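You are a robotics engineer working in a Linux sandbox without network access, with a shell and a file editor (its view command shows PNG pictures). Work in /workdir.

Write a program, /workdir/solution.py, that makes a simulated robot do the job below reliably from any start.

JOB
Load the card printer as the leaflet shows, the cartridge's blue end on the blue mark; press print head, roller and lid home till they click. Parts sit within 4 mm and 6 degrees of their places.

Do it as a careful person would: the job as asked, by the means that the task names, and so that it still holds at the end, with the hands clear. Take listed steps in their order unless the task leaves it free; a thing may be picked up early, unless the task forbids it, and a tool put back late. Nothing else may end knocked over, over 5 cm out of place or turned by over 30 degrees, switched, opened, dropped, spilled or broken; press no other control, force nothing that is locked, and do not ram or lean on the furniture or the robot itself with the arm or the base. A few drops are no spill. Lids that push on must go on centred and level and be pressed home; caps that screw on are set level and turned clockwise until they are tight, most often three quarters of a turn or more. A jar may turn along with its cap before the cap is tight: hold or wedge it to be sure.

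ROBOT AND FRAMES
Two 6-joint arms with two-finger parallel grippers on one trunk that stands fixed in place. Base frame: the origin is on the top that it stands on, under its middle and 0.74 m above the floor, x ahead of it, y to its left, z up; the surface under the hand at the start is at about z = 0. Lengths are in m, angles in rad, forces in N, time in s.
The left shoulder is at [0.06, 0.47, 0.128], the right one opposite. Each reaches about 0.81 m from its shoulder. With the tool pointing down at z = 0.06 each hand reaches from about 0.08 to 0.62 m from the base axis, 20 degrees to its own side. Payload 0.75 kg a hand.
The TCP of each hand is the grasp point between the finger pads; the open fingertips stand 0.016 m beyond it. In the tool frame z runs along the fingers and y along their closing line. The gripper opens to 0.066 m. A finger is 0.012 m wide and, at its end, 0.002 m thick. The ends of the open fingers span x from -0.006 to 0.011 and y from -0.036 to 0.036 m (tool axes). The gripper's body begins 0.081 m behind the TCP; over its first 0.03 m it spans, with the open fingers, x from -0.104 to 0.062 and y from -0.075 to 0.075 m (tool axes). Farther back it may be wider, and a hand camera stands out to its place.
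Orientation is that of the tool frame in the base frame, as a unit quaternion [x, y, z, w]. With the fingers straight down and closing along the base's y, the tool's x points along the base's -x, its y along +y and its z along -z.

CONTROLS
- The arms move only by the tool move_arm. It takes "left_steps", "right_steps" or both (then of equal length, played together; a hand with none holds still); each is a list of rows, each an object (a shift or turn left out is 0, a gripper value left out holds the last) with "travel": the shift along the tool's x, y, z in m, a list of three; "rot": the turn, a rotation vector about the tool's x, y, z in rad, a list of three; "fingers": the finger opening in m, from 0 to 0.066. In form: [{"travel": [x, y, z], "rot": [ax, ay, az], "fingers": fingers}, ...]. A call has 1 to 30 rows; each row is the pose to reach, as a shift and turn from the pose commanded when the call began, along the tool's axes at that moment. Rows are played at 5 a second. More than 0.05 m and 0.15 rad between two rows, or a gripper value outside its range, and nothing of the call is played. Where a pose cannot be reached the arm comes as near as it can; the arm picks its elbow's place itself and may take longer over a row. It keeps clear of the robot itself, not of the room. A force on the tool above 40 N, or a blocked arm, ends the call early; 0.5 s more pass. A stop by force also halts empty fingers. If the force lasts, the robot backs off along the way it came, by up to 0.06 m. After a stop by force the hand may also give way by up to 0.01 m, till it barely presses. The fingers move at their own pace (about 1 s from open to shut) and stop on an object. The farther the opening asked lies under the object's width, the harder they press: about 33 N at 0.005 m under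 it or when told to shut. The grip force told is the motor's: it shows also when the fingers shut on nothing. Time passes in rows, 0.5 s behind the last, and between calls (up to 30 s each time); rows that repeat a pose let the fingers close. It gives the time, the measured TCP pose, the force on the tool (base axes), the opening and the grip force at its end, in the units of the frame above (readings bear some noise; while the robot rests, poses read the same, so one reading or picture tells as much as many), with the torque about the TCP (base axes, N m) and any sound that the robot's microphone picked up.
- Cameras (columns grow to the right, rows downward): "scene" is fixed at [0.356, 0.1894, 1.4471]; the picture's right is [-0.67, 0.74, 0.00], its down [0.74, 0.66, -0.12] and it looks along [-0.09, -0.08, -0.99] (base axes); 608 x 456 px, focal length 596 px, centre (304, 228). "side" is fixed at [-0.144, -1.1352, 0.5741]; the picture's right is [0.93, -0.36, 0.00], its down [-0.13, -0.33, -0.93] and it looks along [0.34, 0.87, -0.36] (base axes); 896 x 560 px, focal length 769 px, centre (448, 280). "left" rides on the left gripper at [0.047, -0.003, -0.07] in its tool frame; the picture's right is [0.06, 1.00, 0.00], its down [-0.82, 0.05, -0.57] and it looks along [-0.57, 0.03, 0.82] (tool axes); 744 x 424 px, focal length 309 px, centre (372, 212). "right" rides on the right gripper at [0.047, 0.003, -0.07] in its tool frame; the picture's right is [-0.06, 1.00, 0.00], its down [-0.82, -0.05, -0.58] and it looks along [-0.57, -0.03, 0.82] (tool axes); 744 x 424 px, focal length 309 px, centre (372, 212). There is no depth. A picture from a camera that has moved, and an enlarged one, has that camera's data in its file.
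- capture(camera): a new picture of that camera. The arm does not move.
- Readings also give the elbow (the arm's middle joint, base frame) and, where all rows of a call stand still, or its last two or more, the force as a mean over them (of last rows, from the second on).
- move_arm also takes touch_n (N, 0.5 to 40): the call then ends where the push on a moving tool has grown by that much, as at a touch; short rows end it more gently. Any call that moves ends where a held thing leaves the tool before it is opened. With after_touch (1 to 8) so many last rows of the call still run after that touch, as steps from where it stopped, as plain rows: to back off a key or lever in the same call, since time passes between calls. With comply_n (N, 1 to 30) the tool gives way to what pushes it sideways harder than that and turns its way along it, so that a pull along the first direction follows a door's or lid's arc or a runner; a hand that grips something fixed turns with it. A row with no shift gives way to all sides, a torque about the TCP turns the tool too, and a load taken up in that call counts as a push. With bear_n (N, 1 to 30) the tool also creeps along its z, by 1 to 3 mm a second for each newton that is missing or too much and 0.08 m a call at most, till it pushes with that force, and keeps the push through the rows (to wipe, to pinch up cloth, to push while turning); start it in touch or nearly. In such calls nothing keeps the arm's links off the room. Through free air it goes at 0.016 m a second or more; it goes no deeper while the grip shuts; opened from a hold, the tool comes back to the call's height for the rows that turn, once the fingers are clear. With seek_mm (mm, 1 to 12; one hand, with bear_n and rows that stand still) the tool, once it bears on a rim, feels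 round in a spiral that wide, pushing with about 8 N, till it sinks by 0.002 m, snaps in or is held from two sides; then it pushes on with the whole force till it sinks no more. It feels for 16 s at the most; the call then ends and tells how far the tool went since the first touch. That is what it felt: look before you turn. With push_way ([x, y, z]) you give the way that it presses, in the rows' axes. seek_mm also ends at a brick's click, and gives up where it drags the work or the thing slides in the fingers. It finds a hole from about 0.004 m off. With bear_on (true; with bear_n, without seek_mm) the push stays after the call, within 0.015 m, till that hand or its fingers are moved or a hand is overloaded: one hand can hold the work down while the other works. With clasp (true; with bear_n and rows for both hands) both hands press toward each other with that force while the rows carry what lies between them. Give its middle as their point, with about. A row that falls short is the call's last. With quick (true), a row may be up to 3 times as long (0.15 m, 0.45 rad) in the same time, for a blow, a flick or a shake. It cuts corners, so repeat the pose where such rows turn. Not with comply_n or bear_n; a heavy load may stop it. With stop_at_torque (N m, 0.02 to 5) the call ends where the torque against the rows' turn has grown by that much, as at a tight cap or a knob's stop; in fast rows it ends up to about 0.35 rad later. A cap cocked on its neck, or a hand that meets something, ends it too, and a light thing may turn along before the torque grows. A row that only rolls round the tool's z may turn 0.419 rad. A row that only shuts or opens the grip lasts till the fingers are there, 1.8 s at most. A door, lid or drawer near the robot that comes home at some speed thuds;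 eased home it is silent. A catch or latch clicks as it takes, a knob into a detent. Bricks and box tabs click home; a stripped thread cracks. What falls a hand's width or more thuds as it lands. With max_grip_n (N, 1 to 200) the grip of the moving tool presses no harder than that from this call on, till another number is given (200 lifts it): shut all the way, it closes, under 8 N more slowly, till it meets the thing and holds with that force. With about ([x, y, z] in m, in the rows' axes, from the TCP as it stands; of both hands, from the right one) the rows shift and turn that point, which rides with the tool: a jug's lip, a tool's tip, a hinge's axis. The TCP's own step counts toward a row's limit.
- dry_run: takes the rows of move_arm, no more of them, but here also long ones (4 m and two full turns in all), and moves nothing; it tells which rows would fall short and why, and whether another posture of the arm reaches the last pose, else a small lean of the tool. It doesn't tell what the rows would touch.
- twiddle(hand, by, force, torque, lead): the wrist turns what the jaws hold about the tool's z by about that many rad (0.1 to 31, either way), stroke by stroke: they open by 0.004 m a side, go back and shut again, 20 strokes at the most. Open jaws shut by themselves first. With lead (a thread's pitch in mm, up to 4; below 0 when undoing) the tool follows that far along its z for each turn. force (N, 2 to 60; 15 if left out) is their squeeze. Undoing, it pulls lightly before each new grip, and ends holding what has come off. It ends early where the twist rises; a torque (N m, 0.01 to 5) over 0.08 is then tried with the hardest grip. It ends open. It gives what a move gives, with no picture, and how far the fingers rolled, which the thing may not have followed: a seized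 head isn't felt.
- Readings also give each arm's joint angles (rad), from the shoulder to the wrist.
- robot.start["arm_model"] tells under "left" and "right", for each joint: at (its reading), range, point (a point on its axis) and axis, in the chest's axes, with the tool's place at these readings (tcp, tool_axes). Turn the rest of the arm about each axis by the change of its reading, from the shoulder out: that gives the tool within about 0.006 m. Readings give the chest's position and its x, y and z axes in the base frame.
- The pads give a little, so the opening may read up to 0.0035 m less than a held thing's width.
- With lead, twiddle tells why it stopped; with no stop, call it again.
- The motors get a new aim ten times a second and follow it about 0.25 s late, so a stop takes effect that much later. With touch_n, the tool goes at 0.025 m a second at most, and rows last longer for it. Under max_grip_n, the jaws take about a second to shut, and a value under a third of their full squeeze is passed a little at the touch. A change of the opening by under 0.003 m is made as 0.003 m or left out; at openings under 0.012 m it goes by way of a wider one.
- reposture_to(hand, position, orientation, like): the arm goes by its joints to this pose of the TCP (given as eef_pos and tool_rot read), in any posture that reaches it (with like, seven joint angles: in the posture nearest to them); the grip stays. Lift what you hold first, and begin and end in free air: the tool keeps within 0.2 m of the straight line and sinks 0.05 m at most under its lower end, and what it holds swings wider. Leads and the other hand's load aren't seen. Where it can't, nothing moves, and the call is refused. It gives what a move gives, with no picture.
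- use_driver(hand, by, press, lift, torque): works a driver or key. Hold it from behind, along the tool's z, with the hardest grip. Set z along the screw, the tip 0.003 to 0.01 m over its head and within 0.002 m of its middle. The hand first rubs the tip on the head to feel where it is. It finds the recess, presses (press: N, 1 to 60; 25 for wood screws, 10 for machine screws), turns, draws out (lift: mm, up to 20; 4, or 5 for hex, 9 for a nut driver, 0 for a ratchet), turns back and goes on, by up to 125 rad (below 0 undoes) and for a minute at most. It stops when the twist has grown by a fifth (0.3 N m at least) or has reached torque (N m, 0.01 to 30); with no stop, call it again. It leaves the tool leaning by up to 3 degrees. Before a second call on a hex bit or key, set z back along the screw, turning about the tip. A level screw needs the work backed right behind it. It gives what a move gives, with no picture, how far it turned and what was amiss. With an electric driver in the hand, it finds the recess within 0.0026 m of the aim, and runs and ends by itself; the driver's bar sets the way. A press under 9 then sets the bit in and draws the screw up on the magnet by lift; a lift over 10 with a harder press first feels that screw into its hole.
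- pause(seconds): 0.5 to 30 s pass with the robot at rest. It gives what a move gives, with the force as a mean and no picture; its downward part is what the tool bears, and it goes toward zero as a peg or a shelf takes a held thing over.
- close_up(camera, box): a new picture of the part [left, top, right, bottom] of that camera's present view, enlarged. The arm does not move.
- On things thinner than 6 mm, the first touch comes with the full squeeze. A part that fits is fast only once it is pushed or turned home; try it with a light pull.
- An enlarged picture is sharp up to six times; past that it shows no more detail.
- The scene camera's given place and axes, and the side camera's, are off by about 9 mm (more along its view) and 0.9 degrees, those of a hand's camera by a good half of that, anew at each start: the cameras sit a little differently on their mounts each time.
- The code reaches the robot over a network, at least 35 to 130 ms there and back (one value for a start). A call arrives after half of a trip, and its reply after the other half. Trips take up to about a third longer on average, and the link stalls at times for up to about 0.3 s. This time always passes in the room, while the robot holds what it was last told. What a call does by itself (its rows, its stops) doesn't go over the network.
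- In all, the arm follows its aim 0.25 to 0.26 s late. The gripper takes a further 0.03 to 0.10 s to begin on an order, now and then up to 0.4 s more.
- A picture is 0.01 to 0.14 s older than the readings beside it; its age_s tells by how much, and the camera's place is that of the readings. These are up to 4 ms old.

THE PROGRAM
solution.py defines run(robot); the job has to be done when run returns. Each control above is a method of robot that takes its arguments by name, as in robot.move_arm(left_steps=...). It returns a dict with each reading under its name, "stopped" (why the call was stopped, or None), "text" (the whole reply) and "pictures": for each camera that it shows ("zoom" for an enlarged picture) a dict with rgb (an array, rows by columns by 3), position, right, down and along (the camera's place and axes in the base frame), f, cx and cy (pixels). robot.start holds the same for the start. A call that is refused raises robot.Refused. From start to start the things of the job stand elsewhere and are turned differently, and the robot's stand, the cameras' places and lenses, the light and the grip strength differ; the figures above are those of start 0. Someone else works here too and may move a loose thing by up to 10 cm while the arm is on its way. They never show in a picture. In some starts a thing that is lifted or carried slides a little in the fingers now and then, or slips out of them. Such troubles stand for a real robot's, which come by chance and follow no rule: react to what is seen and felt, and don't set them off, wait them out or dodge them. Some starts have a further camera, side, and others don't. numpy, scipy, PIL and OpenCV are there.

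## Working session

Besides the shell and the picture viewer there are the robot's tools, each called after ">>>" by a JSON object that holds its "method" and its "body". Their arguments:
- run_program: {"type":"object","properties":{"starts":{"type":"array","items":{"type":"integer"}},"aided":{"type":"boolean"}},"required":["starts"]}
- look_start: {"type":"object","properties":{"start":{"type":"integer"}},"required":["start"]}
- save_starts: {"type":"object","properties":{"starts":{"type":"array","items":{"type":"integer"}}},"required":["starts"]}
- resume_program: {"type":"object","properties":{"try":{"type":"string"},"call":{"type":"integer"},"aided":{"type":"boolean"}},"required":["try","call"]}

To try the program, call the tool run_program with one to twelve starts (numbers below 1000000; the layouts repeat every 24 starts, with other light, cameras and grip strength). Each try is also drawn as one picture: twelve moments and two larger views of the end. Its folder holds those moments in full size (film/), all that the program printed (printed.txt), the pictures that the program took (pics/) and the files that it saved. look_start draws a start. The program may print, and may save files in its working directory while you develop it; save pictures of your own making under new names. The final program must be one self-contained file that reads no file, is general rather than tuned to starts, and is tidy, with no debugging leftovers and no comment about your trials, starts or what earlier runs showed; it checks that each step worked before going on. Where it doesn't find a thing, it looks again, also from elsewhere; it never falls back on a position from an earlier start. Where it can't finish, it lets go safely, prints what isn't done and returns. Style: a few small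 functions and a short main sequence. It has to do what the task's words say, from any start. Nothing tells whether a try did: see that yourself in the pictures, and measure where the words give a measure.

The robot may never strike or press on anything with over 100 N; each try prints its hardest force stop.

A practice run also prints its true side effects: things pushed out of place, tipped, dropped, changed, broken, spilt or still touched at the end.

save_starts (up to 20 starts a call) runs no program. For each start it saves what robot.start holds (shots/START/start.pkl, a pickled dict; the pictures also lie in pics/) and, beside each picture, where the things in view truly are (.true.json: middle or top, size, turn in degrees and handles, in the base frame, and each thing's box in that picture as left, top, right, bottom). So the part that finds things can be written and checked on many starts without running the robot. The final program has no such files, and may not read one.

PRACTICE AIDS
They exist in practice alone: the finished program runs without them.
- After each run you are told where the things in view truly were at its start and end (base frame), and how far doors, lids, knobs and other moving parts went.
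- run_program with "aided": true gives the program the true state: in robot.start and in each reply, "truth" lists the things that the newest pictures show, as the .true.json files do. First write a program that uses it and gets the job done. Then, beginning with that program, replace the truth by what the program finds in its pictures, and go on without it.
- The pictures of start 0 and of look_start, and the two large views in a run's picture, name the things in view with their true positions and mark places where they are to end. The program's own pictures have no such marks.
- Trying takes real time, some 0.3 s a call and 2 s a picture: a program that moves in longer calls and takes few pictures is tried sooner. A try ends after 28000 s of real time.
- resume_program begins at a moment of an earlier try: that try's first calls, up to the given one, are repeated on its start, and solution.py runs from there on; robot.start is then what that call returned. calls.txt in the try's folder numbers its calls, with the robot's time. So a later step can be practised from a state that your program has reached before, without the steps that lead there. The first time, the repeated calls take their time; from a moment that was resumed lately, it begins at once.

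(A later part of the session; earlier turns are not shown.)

>>> {"method": "run_program", "body": {"starts": [18,19,20,21,22,23]}}

```text
start 18: the program ran to its end; ended at 1008 s after 406 calls; force stops 0; side effects: none; picture: runs/028_start18/film.png
truly, at the start (base frame, m): ribbon cartridge middle [0.411, 0.221, 0.031], turned -4.0 degrees; card hopper middle [0.168, -0.195, 0.028], turned -10.0 degrees; blank card pack middle [0.265, 0.414, 0.015], turned 35.0 degrees; card weight middle [0.246, 0.231, 0.017], turned -5.0 degrees; print head middle [0.176, -0.074, 0.012], turned 83.0 degrees; cleaning roller middle [0.498, 0.326, 0.01], turned -17.0 degrees; printer lid middle [0.488, -0.414, 0.028], turned 81.0 degrees; card printer middle [0.355, -0.065, 0.053], turned -90.0 degrees; card printer leaflet middle [0.601, -0.037, 0.133], turned -89.0 degrees
truly, at the end (base frame, m): ribbon cartridge middle [0.355, 0.02, 0.091], turned -90.0 degrees; card hopper middle [0.355, -0.175, 0.088], turned 90.0 degrees; blank card pack middle [0.356, -0.174, 0.079], turned 90.0 degrees; card weight middle [0.354, -0.175, 0.111], turned -90.0 degrees; print head middle [0.355, 0.02, 0.075], turned 90.0 degrees; cleaning roller middle [0.355, -0.068, 0.082], turned -90.0 degrees; printer lid middle [0.355, 0.0, 0.126], turned -90.0 degrees

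start 19: the program ran to its end; ended at 959 s after 425 calls; force stops 0; side effects: none; picture: runs/028_start19/film.png
truly, at the start (base frame, m): ribbon cartridge middle [0.406, 0.334, 0.031], turned 56.0 degrees; card hopper middle [0.151, -0.106, 0.028], turned 150.0 degrees; blank card pack middle [0.264, 0.466, 0.015], turned 101.0 degrees; card weight middle [0.13, 0.044, 0.017], turned 68.0 degrees; print head middle [0.483, 0.189, 0.012], turned 43.0 degrees; cleaning roller middle [0.127, 0.309, 0.01], turned 127.0 degrees; printer lid middle [0.363, -0.332, 0.028], turned -166.0 degrees; card printer middle [0.355, 0.035, 0.053], turned -90.0 degrees; card printer leaflet middle [0.634, 0.04, 0.133], turned -90.0 degrees
truly, at the end (base frame, m): ribbon cartridge middle [0.355, 0.12, 0.091], turned -90.0 degrees; card hopper middle [0.355, -0.076, 0.088], turned 90.0 degrees; blank card pack middle [0.356, -0.076, 0.079], turned 91.0 degrees; card weight middle [0.356, -0.075, 0.111], turned -90.0 degrees; print head middle [0.355, 0.12, 0.075], turned -90.0 degrees; cleaning roller middle [0.355, 0.032, 0.082], turned 90.0 degrees; printer lid middle [0.355, 0.1, 0.126], turned 90.0 degrees

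start 20: the program ran to its end; ended at 1249 s after 483 calls; force stops 0; side effects: none; picture: runs/028_start20/film.png
truly, at the start (base frame, m): ribbon cartridge middle [0.583, 0.388, 0.031], turned -163.0 degrees; card hopper middle [0.189, 0.061, 0.028], turned 122.0 degrees; blank card pack middle [0.355, 0.48, 0.015], turned 40.0 degrees; card weight middle [0.158, 0.234, 0.017], turned 47.0 degrees; print head middle [0.489, 0.121, 0.012], turned 24.0 degrees; cleaning roller middle [0.414, 0.305, 0.01], turned -68.0 degrees; printer lid middle [0.371, -0.312, 0.028], turned -116.0 degrees; card printer middle [0.355, 0.035, 0.053], turned -90.0 degrees; card printer leaflet middle [0.634, 0.04, 0.133], turned -90.0 degrees
truly, at the end (base frame, m): ribbon cartridge middle [0.354, 0.121, 0.091], turned -90.0 degrees; card hopper middle [0.356, -0.076, 0.088], turned 90.0 degrees; blank card pack middle [0.356, -0.076, 0.079], turned 90.0 degrees; card weight middle [0.357, -0.076, 0.111], turned -90.0 degrees; print head middle [0.355, 0.12, 0.075], turned -90.0 degrees; cleaning roller middle [0.355, 0.032, 0.082], turned 90.0 degrees; printer lid middle [0.355, 0.1, 0.126], turned -90.0 degrees

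start 21: the program ran to its end; ended at 1217 s after 495 calls; force stops 0; side effects: none; picture: runs/028_start21/film.png
truly, at the start (base frame, m): ribbon cartridge middle [0.347, 0.213, 0.031], turned 149.0 degrees; card hopper middle [0.182, -0.342, 0.028], turned 156.0 degrees; blank card pack middle [0.223, 0.348, 0.015], turned -46.0 degrees; card weight middle [0.437, 0.334, 0.017], turned 1.0 degrees; print head middle [0.116, 0.178, 0.012], turned 107.0 degrees; cleaning roller middle [0.024, 0.249, 0.01], turned -23.0 degrees; printer lid middle [0.36, -0.392, 0.028], turned -93.0 degrees; card printer middle [0.255, -0.065, 0.053], turned -90.0 degrees; card printer leaflet middle [0.534, -0.06, 0.133], turned -90.0 degrees
truly, at the end (base frame, m): ribbon cartridge middle [0.255, 0.02, 0.091], turned -90.0 degrees; card hopper middle [0.123, -0.173, 0.028], turned 56.0 degrees; blank card pack middle [0.252, -0.176, 0.075], turned 90.0 degrees; card weight middle [0.253, -0.171, 0.107], turned -89.0 degrees; print head middle [0.255, 0.02, 0.075], turned -90.0 degrees; cleaning roller middle [0.255, -0.068, 0.082], turned 90.0 degrees; printer lid middle [0.255, 0.0, 0.126], turned 90.0 degrees

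start 22: the program ran to its end; ended at 817 s after 374 calls; force stops 0; side effects: none; picture: runs/028_start22/film.png
truly, at the start (base frame, m): ribbon cartridge middle [0.402, 0.19, 0.031], turned -27.0 degrees; card hopper middle [0.289, -0.442, 0.028], turned -10.0 degrees; blank card pack middle [0.147, 0.246, 0.015], turned 28.0 degrees; card weight middle [0.547, 0.276, 0.017], turned -70.0 degrees; print head middle [0.16, 0.099, 0.012], turned 77.0 degrees; cleaning roller middle [0.294, 0.308, 0.01], turned 156.0 degrees; printer lid middle [0.506, -0.421, 0.028], turned -137.0 degrees; card printer middle [0.355, -0.065, 0.053], turned -90.0 degrees; card printer leaflet middle [0.629, -0.046, 0.133], turned -89.0 degrees
truly, at the end (base frame, m): ribbon cartridge middle [0.355, 0.021, 0.091], turned -90.0 degrees; card hopper middle [0.355, -0.176, 0.088], turned -90.0 degrees; blank card pack middle [0.355, -0.175, 0.079], turned -90.0 degrees; card weight middle [0.354, -0.176, 0.111], turned 91.0 degrees; print head middle [0.355, 0.02, 0.075], turned 90.0 degrees; cleaning roller middle [0.355, -0.068, 0.082], turned 90.0 degrees; printer lid middle [0.355, 0.0, 0.126], turned -90.0 degrees

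start 23: the program ran to its end; ended at 1193 s after 393 calls; force stops 24, the hardest at 50 N; side effects: none; picture: runs/028_start23/film.png
truly, at the start (base frame, m): ribbon cartridge middle [0.014, 0.208, 0.031], turned -103.0 degrees; card hopper middle [0.104, -0.293, 0.028], turned 171.0 degrees; blank card pack middle [0.356, 0.189, 0.015], turned -6.0 degrees; card weight middle [0.208, 0.301, 0.017], turned 83.0 degrees; print head middle [0.379, -0.051, 0.012], turned 126.0 degrees; cleaning roller middle [0.233, 0.204, 0.01], turned 118.0 degrees; printer lid middle [0.474, -0.43, 0.028], turned 9.0 degrees; card printer middle [0.255, -0.065, 0.053], turned -90.0 degrees; card printer leaflet middle [0.534, -0.06, 0.133], turned -90.0 degrees
truly, at the end (base frame, m): ribbon cartridge middle [0.255, 0.02, 0.091], turned -90.0 degrees; card hopper middle [0.104, -0.293, 0.028], turned 171.0 degrees; blank card pack middle [0.356, 0.189, 0.015], turned -6.0 degrees; card weight middle [0.208, 0.301, 0.017], turned 83.0 degrees; print head middle [0.255, 0.02, 0.075], turned 90.0 degrees; cleaning roller middle [0.255, -0.068, 0.082], turned 90.0 degrees; printer lid middle [0.472, -0.429, 0.028], turned 9.0 degrees
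Not loaded: lid, hopper, pack, weight (the lid does not go into its place).
```

```bash
cd /workdir; ls; ls runs | tail -30
```

```text
__pycache__
a.txt
b.txt
ba0.pkl
ba0.py
build.py
cal.py
cal2.py
cal_o.py
cal_p.py
calp.pkl
cand_a.py
col.py
core.py
d1.pkl
d1.py
d2.py
d3.py
d4.py
d5.py
d6.py
dev.py
e1.py
ed.py
f1.py
fallback_pre7.py
g1.py
grip1.pkl
h1.py
h10.py
h2.pkl
h2.py
h3.py
h4.py
h5.pkl
h5.py
h6.py
h7.py
h8.pkl
h8.py
h9.py
id1.py
id2.py
id3.py
id4.py
id5.py
id6.py
inject.json
k0.py
k1.py
k2.py
kc1.pkl
kc1.py
kc2.py
kc3.py
kc4.py
kin.py
lf.py
lib0.py
lst.py
m0.png
m1.png
m1.py
mont.py
mv1.pkl
mv2.pkl
ov.py
p1.py
p2.py
p3.py
p4.py
p5.py
p6.py
p7.py
parts1.pkl
pics
plot.py
probe_dry.py
res.py
runs
sh.sh
shots
sm.sh
solution.py
src
src_ok1
src_ok2
src_ok3
src_old1
src_pre6
src_pre7
start0
stub.py
t1.pkl
t1.py
t10.py
t11.py
t12.py
t13.py
t14.py
t15.py
t2.py
t3.py
t4.py
t5.py
t6.py
t7.py
t8.py
t9.py
v.png
v1.png
v2.png
vis.py
wrap.py
024_start32
024_start34
025_start24
025_start25
025_start26
025_start27
025_start28
025_start29
026_start26
026_start30
026_start31
026_start32
026_start33
026_start34
026_start35
026_start48
026_start49
026_start51
027_start12
027_start13
027_start14
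027_start15
027_start16
027_start17
028_start18
028_start19
028_start20
028_start21
028_start22
028_start23
```

```bash
cd /workdir; ls runs/028_start21 runs/028_start23; cat runs/028_start23/printed.txt; wc -l src/*.py
```

```text
runs/028_start21:
calls.txt
film
film.png
pics
printed.txt
solution.py

runs/028_start23:
calls.txt
film
film.png
pics
printed.txt
solution.py
Not loaded: lid, hopper, pack, weight (the lid does not go into its place).
  147 src/a_geometry.py
  254 src/b_shapes.py
  238 src/c_vision.py
   93 src/d_belief.py
  107 src/e_arm.py
  340 src/f_look.py
  258 src/g_plan.py
  334 src/h_task.py
 1771 total
```

```bash
cd /workdir; cat src/h_task.py
```

```text
# ---------------------------------------------------------------- the job

# Where the left hand looks around from (the right one mirrors it): x, y, heading and lean.
LOOKOUTS = [(0.2, 0.25, -30, 10), (0.25, 0.12, -70, 5), (0.3, 0.42, 0, 0), (0.2, 0.5, -90, 0), (0.42, 0.33, -90, 5),
            (0.36, 0.25, -170, 0), (0.3, 0.25, 80, 0)]


def use(cell, hand):
    """The arm of that hand, with the other one out of its way."""
    park(cell, cell.arms['left' if hand == 'right' else 'right'])
    return cell.arms[hand]


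def look_around(cell, lookouts, *wanted):
    for hand, side in SIDE.items():
        for x, y, heading, tilt in lookouts:
            T = shift(x, y * side, 0.27) @ turn(2, heading * side * DEG) @ turn(1, -tilt * DEG) @ DOWN
            travel(cell, use(cell, hand), T)
            cell.look(hand, *wanted)


def find(cell, *wanted):
    """Search from one place after another till none of these things is lost; for others, look once from above."""
    for k, lookout in enumerate(LOOKOUTS):
        if cell.lost.intersection(wanted if k else SHAPES):
            park(cell, *cell.arms.values())
            cell.look('scene', *SHAPES)
        if cell.lost.intersection(wanted):
            look_around(cell, [lookout], *wanted)
        for name in cell.lost.intersection(wanted, SEATS):
            if name in cell.known() or k > 3:
                cell.dropped.setdefault(name, [])
    return cell.lost.isdisjoint(wanted)


def look_at(cell, arm, name):
    """Whether the hand's camera sees the part; for a dropped one, all ways that it may lie are weighed anew."""
    cell.lost |= cell.dropped.keys() & {name}
    return name in cell.look(arm.hand, name)


def examine(cell, name):
    """Look at a dropped part from close by, from a side that it has not been seen from."""
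    shape, obstacles = SHAPES[name], obstacles_but(cell, name)
    middle = apply(cell.belief.pose(name), shape.bounds().mean(0))
    sides = [unit(witness.pose[:3, 3] - middle) for witness in cell.dropped[name]]

    def cost(hand, T):
        eye, room = (T @ cell.mounts[hand])[:3, 3], clearance(cell, obstacles, hand, cell.belief.posture(hand, T), OPEN)
        hidden = distances(obstacles, np.linspace(eye, middle, 40)).min() < 0
        alike = max((side @ unit(eye - middle) for side in sides), default=0)
        return 0.5 * strain(cell, hand, T[None], OPEN)[0] + 10 * max(0, 1.5 - room) + 3 * hidden + 4 * alike

    ahead = inv(shift(*[0.047, 0, -0.07] + (0.11 + 1.5 * shape.bounds().max()) * np.array([-0.42, 0, 0.91])))
    poses = [shift(*middle) @ turn(2, heading * DEG) @ turn(1, tilt * DEG) @ DOWN @ ahead
             for heading in range(0, 360, 20) for tilt in (-25, 0, 25)]
    price, hand, T = min(((cost(hand, T), hand, T) for hand in SIDE for T in poses), key=lambda item: item[0])
    if price < 12:
        arm = use(cell, hand)
        arm.grip(OPEN)
        travel(cell, arm, T)
        look_at(cell, arm, name)


def seat_near(cell, name, T):
    """The part's pose in its holder when it is seated, whichever way round is nearer to pose T."""
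    return min(twins(name, SEATS[name].pose), key=lambda S: norm(gap(cell.belief.pose(SEATS[name].holder) @ S, T)))


def seated(cell, name):
    """Whether the part is known to sit in its place; if so, it is from then on kept as a part of its holder."""
    belief, seat = cell.belief, SEATS[name]
    if name in cell.lost or seat.clicks and name not in cell.clicked:
        return False
    M, doubt = belief.expect(name, seat.holder)
    off = abs(gap(seat_near(cell, name, belief.pose(name)), M)) + np.sqrt(np.diag(doubt))
    if (off > spreads((4, 4, 3.5), 4.5)).any():
        return False
    belief.put(name, seat.holder, M, spreads(0.8, 0.8))
    return True


def fallen(cell, name):
    """Note that a part is somewhere under where it was last thought to be."""
    T, obstacles = cell.belief.pose(name), obstacles_but(cell, name) + [(EYE, TABLE)]
    points = apply(T, cloud(box_corners(SHAPES[name]) * [0.85, 0.85, 1], 0.005))
    T = shift(z=-next(h for h in itertools.count(0, 0.002) if distances(obstacles, points - [0, 0, h]).min() < 0)) @ T
    cell.belief.put(name, None, *((rested(name, T), RESTING) if on_table(T) else (T, FALLEN)))
    cell.lose(name)


def next_move(cell, name, failures):
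    """Find a part and plan for it; a dropped one needs two witnesses, and more if there seems no way to move it."""
    for looks in range(5):
        if not find(cell, 'printer', name):
            raise Hopeless('nowhere to be seen: ' + ', '.join(cell.lost.intersection(['printer', name])))
        if name not in cell.dropped or len(cell.dropped[name]) > 1 or looks > 1:
            move = plan(cell, name, failures)
            if move:
                return move
            cell.dropped.setdefault(name, [])
        examine(cell, name)
    raise Hopeless(f'no hand can move the {name}')


def reach_for(cell, name, failures):
    """Bring a hand over a part, till it is seen where the plan has it and nothing else has been moved."""
    for attempt in range(5):
        move = next_move(cell, name, failures)
        arm, planned, lost = use(cell, move.grasp.hand), cell.belief.pose(name), set(cell.lost)
        arm.grip(OPEN)
        if move.last:
            travel(cell, arm, shift(z=LIFT) @ move.goal @ move.grasp.tool)
            cell.look(arm.hand)
        travel(cell, arm, planned @ move.pick @ BACK)
        cell.belief.loosen(name, spreads((3, 3, 0.7), (0.3, 0.3, 2)), inv(planned) @ shift(*planned[:3, 3]))
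        if not look_at(cell, arm, name):
            cell.lost.add(name)
            failures.append((move.grasp, 0.3))
        elif near(planned, cell.belief.pose(name), 12, 8) and (cell.lost <= lost or attempt > 1):
            return arm, move
    raise Trouble(f'the {name} is not where it was seen')


def pick_up(cell, arm, name, move):
    belief, grasp, arm.grasp = cell.belief, move.grasp, move.grasp
    arm.grip(grasp.opening)
    arm.line(belief.pose(name) @ move.pick @ shift(z=-0.025))
    if name not in cell.look(arm.hand):
        raise Trouble(f'the {name} has gone', 0.3)
    T = belief.pose(name) @ move.pick
    arm.settle(T, 1.5 * MM, T @ shift(z=-0.028))
    miss = untwist(inv(belief.pose(arm.hand) @ PAD) @ T @ PAD)
    if norm(miss[:3]) > 5 * MM:
        raise Trouble(f'the fingers do not get round the {name}')
    arm.grip(0., max_grip_n=SEATS[name].grip)
    if not arm.holds(grasp.thickness):
        raise Trouble(f'the fingers missed the {name}')
    cell.hold(name, arm, PAD @ twist(miss * [1, 0, 1, 0, 1, 0]) @ inv(PAD) @ inv(grasp.tool))
    cell.clicked.discard(name)
    cell.dropped.pop(name, None)
    arm.line(shift(z=LIFT) @ T)


class Carry:
    """A part in a hand, on its way to a pose in its holder (None: on the table)."""

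    def __init__(self, cell, arm, holder, goal):
        self.cell, self.arm, self.holder, self.goal = cell, arm, holder, goal
        self.belief, self.grasp, self.name, self.aside = cell.belief, arm.grasp, arm.grasp.part, EYE

    def target(self):
        return self.aside @ self.belief.pose(self.holder) @ self.goal

    def tool(self, height):
        """The tool's pose at which the part is so high above its target."""
        return shift(z=height) @ self.target() @ inv(self.belief.local[self.name])

    def off(self):
        return gap(self.target(), self.belief.pose(self.name))

    def check(self):
        """See that the part is still held, how it sits, and that the hand can put it down like that."""
        cell, arm = self.cell, self.arm
        if not arm.holds(self.grasp.thickness):
            raise Trouble(f'the {self.name} has slipped out', SLIP)
        cell.look(arm.hand)
        if norm(untwist(self.belief.local[self.name] @ self.grasp.tool)[3:]) > 5 * DEG:
            T, obstacles = self.tool(0), obstacles_but(cell, self.name)
            room = clearance(cell, obstacles, arm.hand, self.belief.posture(arm.hand, T), arm.width)
            if room < 0 or np.isinf(strain(cell, arm.hand, T[None], arm.width, 0.1)[0]):
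                raise Trouble(f'the {self.name} has turned in the fingers', 0.5)

    def arrive(self, height):
        self.check()
        travel(self.cell, self.arm, self.tool(max(LIFT, height + 0.01)))
        self.check()
        self.arm.line(self.tool(height))
        self.check()

    def let_go(self, pose, sigma):
        self.arm.follow([self.arm.q] * 2, free=False)
        self.arm.grip(self.grasp.opening)
        self.belief.put(self.name, self.holder, pose, sigma)
        self.arm.line(self.belief.pose(self.arm.hand) @ BACK)
        self.arm.grasp = None

    def set_down(self):
        """Lower the part till the table holds the hand back, let go, and see how it has come to rest."""
        self.arrive(16 * MM)
        for height in np.arange(6, -15, -4) * MM:
            self.arm.line(self.tool(height), 3 * MM, free=False)
            if self.off()[2] > height + (3.5 if height > 0 else 2) * MM:
                break
        self.let_go(rested(self.name, self.belief.pose(self.name)), spreads((2, 2, 0.2), (0.1, 0.1, 3)))
        self.cell.lost |= {self.name}.intersection(SMALL)
        if rarity_of(self.name, self.goal) > USUAL:
            self.cell.lose(self.name)
        self.cell.look(self.arm.hand, self.name)

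    def line_up(self, height):
        for _ in range(3):
            self.arm.settle(self.tool(height), 0.8 * MM, self.tool(height + 8 * MM))
            self.check()
            off = self.off()
            if abs(off[2] - height) < 2 * MM and norm(off[:2]) < 1.2 * MM and norm(off[3:]) < 1.5 * DEG:
                break

    def askew(self):
        return norm(self.off()[3:5]) > 3.5 * DEG

    def sinks_to(self, height):
        """Lower the part, feeling round where it catches. If it tips, the next try aims away from its high side."""
        for radius in (0, 2 * MM, 3.5 * MM):
            T = self.tool(height - MM)
            if radius:
                circle = [shift(radius * np.cos(a), radius * np.sin(a)) @ T for a in np.arange(9) * np.pi / 4]
                self.arm.follow([self.belief.posture(self.arm.hand, V) for V in circle + [T]], free=False)
            else:
                self.arm.line(T, 3 * MM, free=False)
            if self.arm.clicked:
                return True
            self.check()
            if self.askew():
                self.aside = shift(*1.5 * MM * unit(np.cross(self.off()[3:], [0, 0, 1]))) @ self.aside
                return False
            if self.off()[2] < height + 3 * MM:
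                return True
        return False

    def press(self):
        """Push down harder and harder till it clicks, or the robot stops the push."""
        with contextlib.suppress(Trouble):
            for force in (8, 14, 20, 25, 30, 35, 40):
                if not self.arm.clicked:
                    T = self.tool(self.off()[2] - MM)
                    self.arm.follow([self.belief.posture(self.arm.hand, T)] * 3, force, free=False)
        return self.arm.clicked

    def goes_in(self, seat):
        self.line_up(seat.depth + 4 * MM)
        if seat.clicks:
            self.sinks_to(0)
            return self.arm.clicked or not self.askew() and self.press()
        return self.sinks_to(max(0, seat.depth - 12 * MM)) and (seat.depth < 12 * MM or self.sinks_to(0))

    def insert(self):
        seat, self.arm.clicked = SEATS[self.name], False
        self.arrive(seat.depth + 0.012)
        for _ in range(3):
            if self.goes_in(seat):
                break
            self.arm.line(self.tool(seat.depth + 0.012))
            self.check()
        else:
            raise Trouble(f'the {self.name} does not go in')
        if seat.clicks:
            self.cell.clicked.add(self.name)
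        self.let_go(self.goal, spreads(0.6, 0.6) if seat.clicks else spreads(1.5, 2))
        if self.name not in self.cell.look(self.arm.hand) and not seat.clicks:
            fallen(self.cell, self.name)


def recover(cell, arm):
    """Get the hand empty and clear, and its part back on the table if it is still held."""
    grasp, name = arm.grasp, arm.grasp.part
    arm.follow([arm.q] * 8, free=False)
    if cell.load_of(arm.hand) and arm.holds(grasp.thickness):
        arm.line(shift(z=LIFT) @ cell.belief.pose(arm.hand))
        return Carry(cell, arm, None, resting_place(cell, arm.hand, name, grasp.opening)).set_down()
    if cell.load_of(arm.hand):
        fallen(cell, name)
    cell.lose(name)
    arm.grip(max(grasp.opening, arm.width))
    if cell.belief.pose(arm.hand)[2, 3] < 0.2:
        arm.line(cell.belief.pose(arm.hand) @ BACK)
    arm.grasp = None


def load(cell, name):
    """Move a part, and move it again, till it is seen in its place."""
    failures = []
    for _ in range(25):
        try:
            for arm in cell.busy():
                recover(cell, arm)
            if seated(cell, name):
                return
            arm, move = reach_for(cell, name, failures)
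            if seated(cell, name):
                return
            pick_up(cell, arm, name, move)
            if move.last:
                Carry(cell, arm, SEATS[name].holder, seat_near(cell, name, move.goal)).insert()
            else:
                Carry(cell, arm, None, move.goal).set_down()
                failures.append((move.grasp, SLIP))
        except Trouble as trouble:
            failures += [(arm.grasp, trouble.blame) for arm in cell.busy()]
    raise Hopeless(f'the {name} does not go into its place')


def survey(cell):
    for hand in SIDE:
        cell.picture(hand)
    park(cell, *cell.arms.values())
    cell.look('scene', *SHAPES)
    look_around(cell, LOOKOUTS[:2], *SHAPES)
    find(cell, *SHAPES)
    park(cell, *cell.arms.values())
    cell.look('scene', *SHAPES)
    if not cell.lost and not cell.dropped:
        cell.note_clutter()


def withdraw(cell):
    """Put down what is still held, and take both hands away."""
    for _ in range(3):
        with contextlib.suppress(Trouble, Hopeless, cell.robot.Refused):
            for arm in cell.busy():
                recover(cell, arm)
            return park(cell, *cell.arms.values())


def run(robot):
    cell, to_load = Cell(robot), list(SEATS)
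    try:
        survey(cell)
        while to_load:
            load(cell, to_load[0])
            to_load.pop(0)
    except (Trouble, Hopeless, robot.Refused) as reason:
        print(f'Not loaded: {", ".join(to_load)} ({reason}).')
    withdraw(cell)
```

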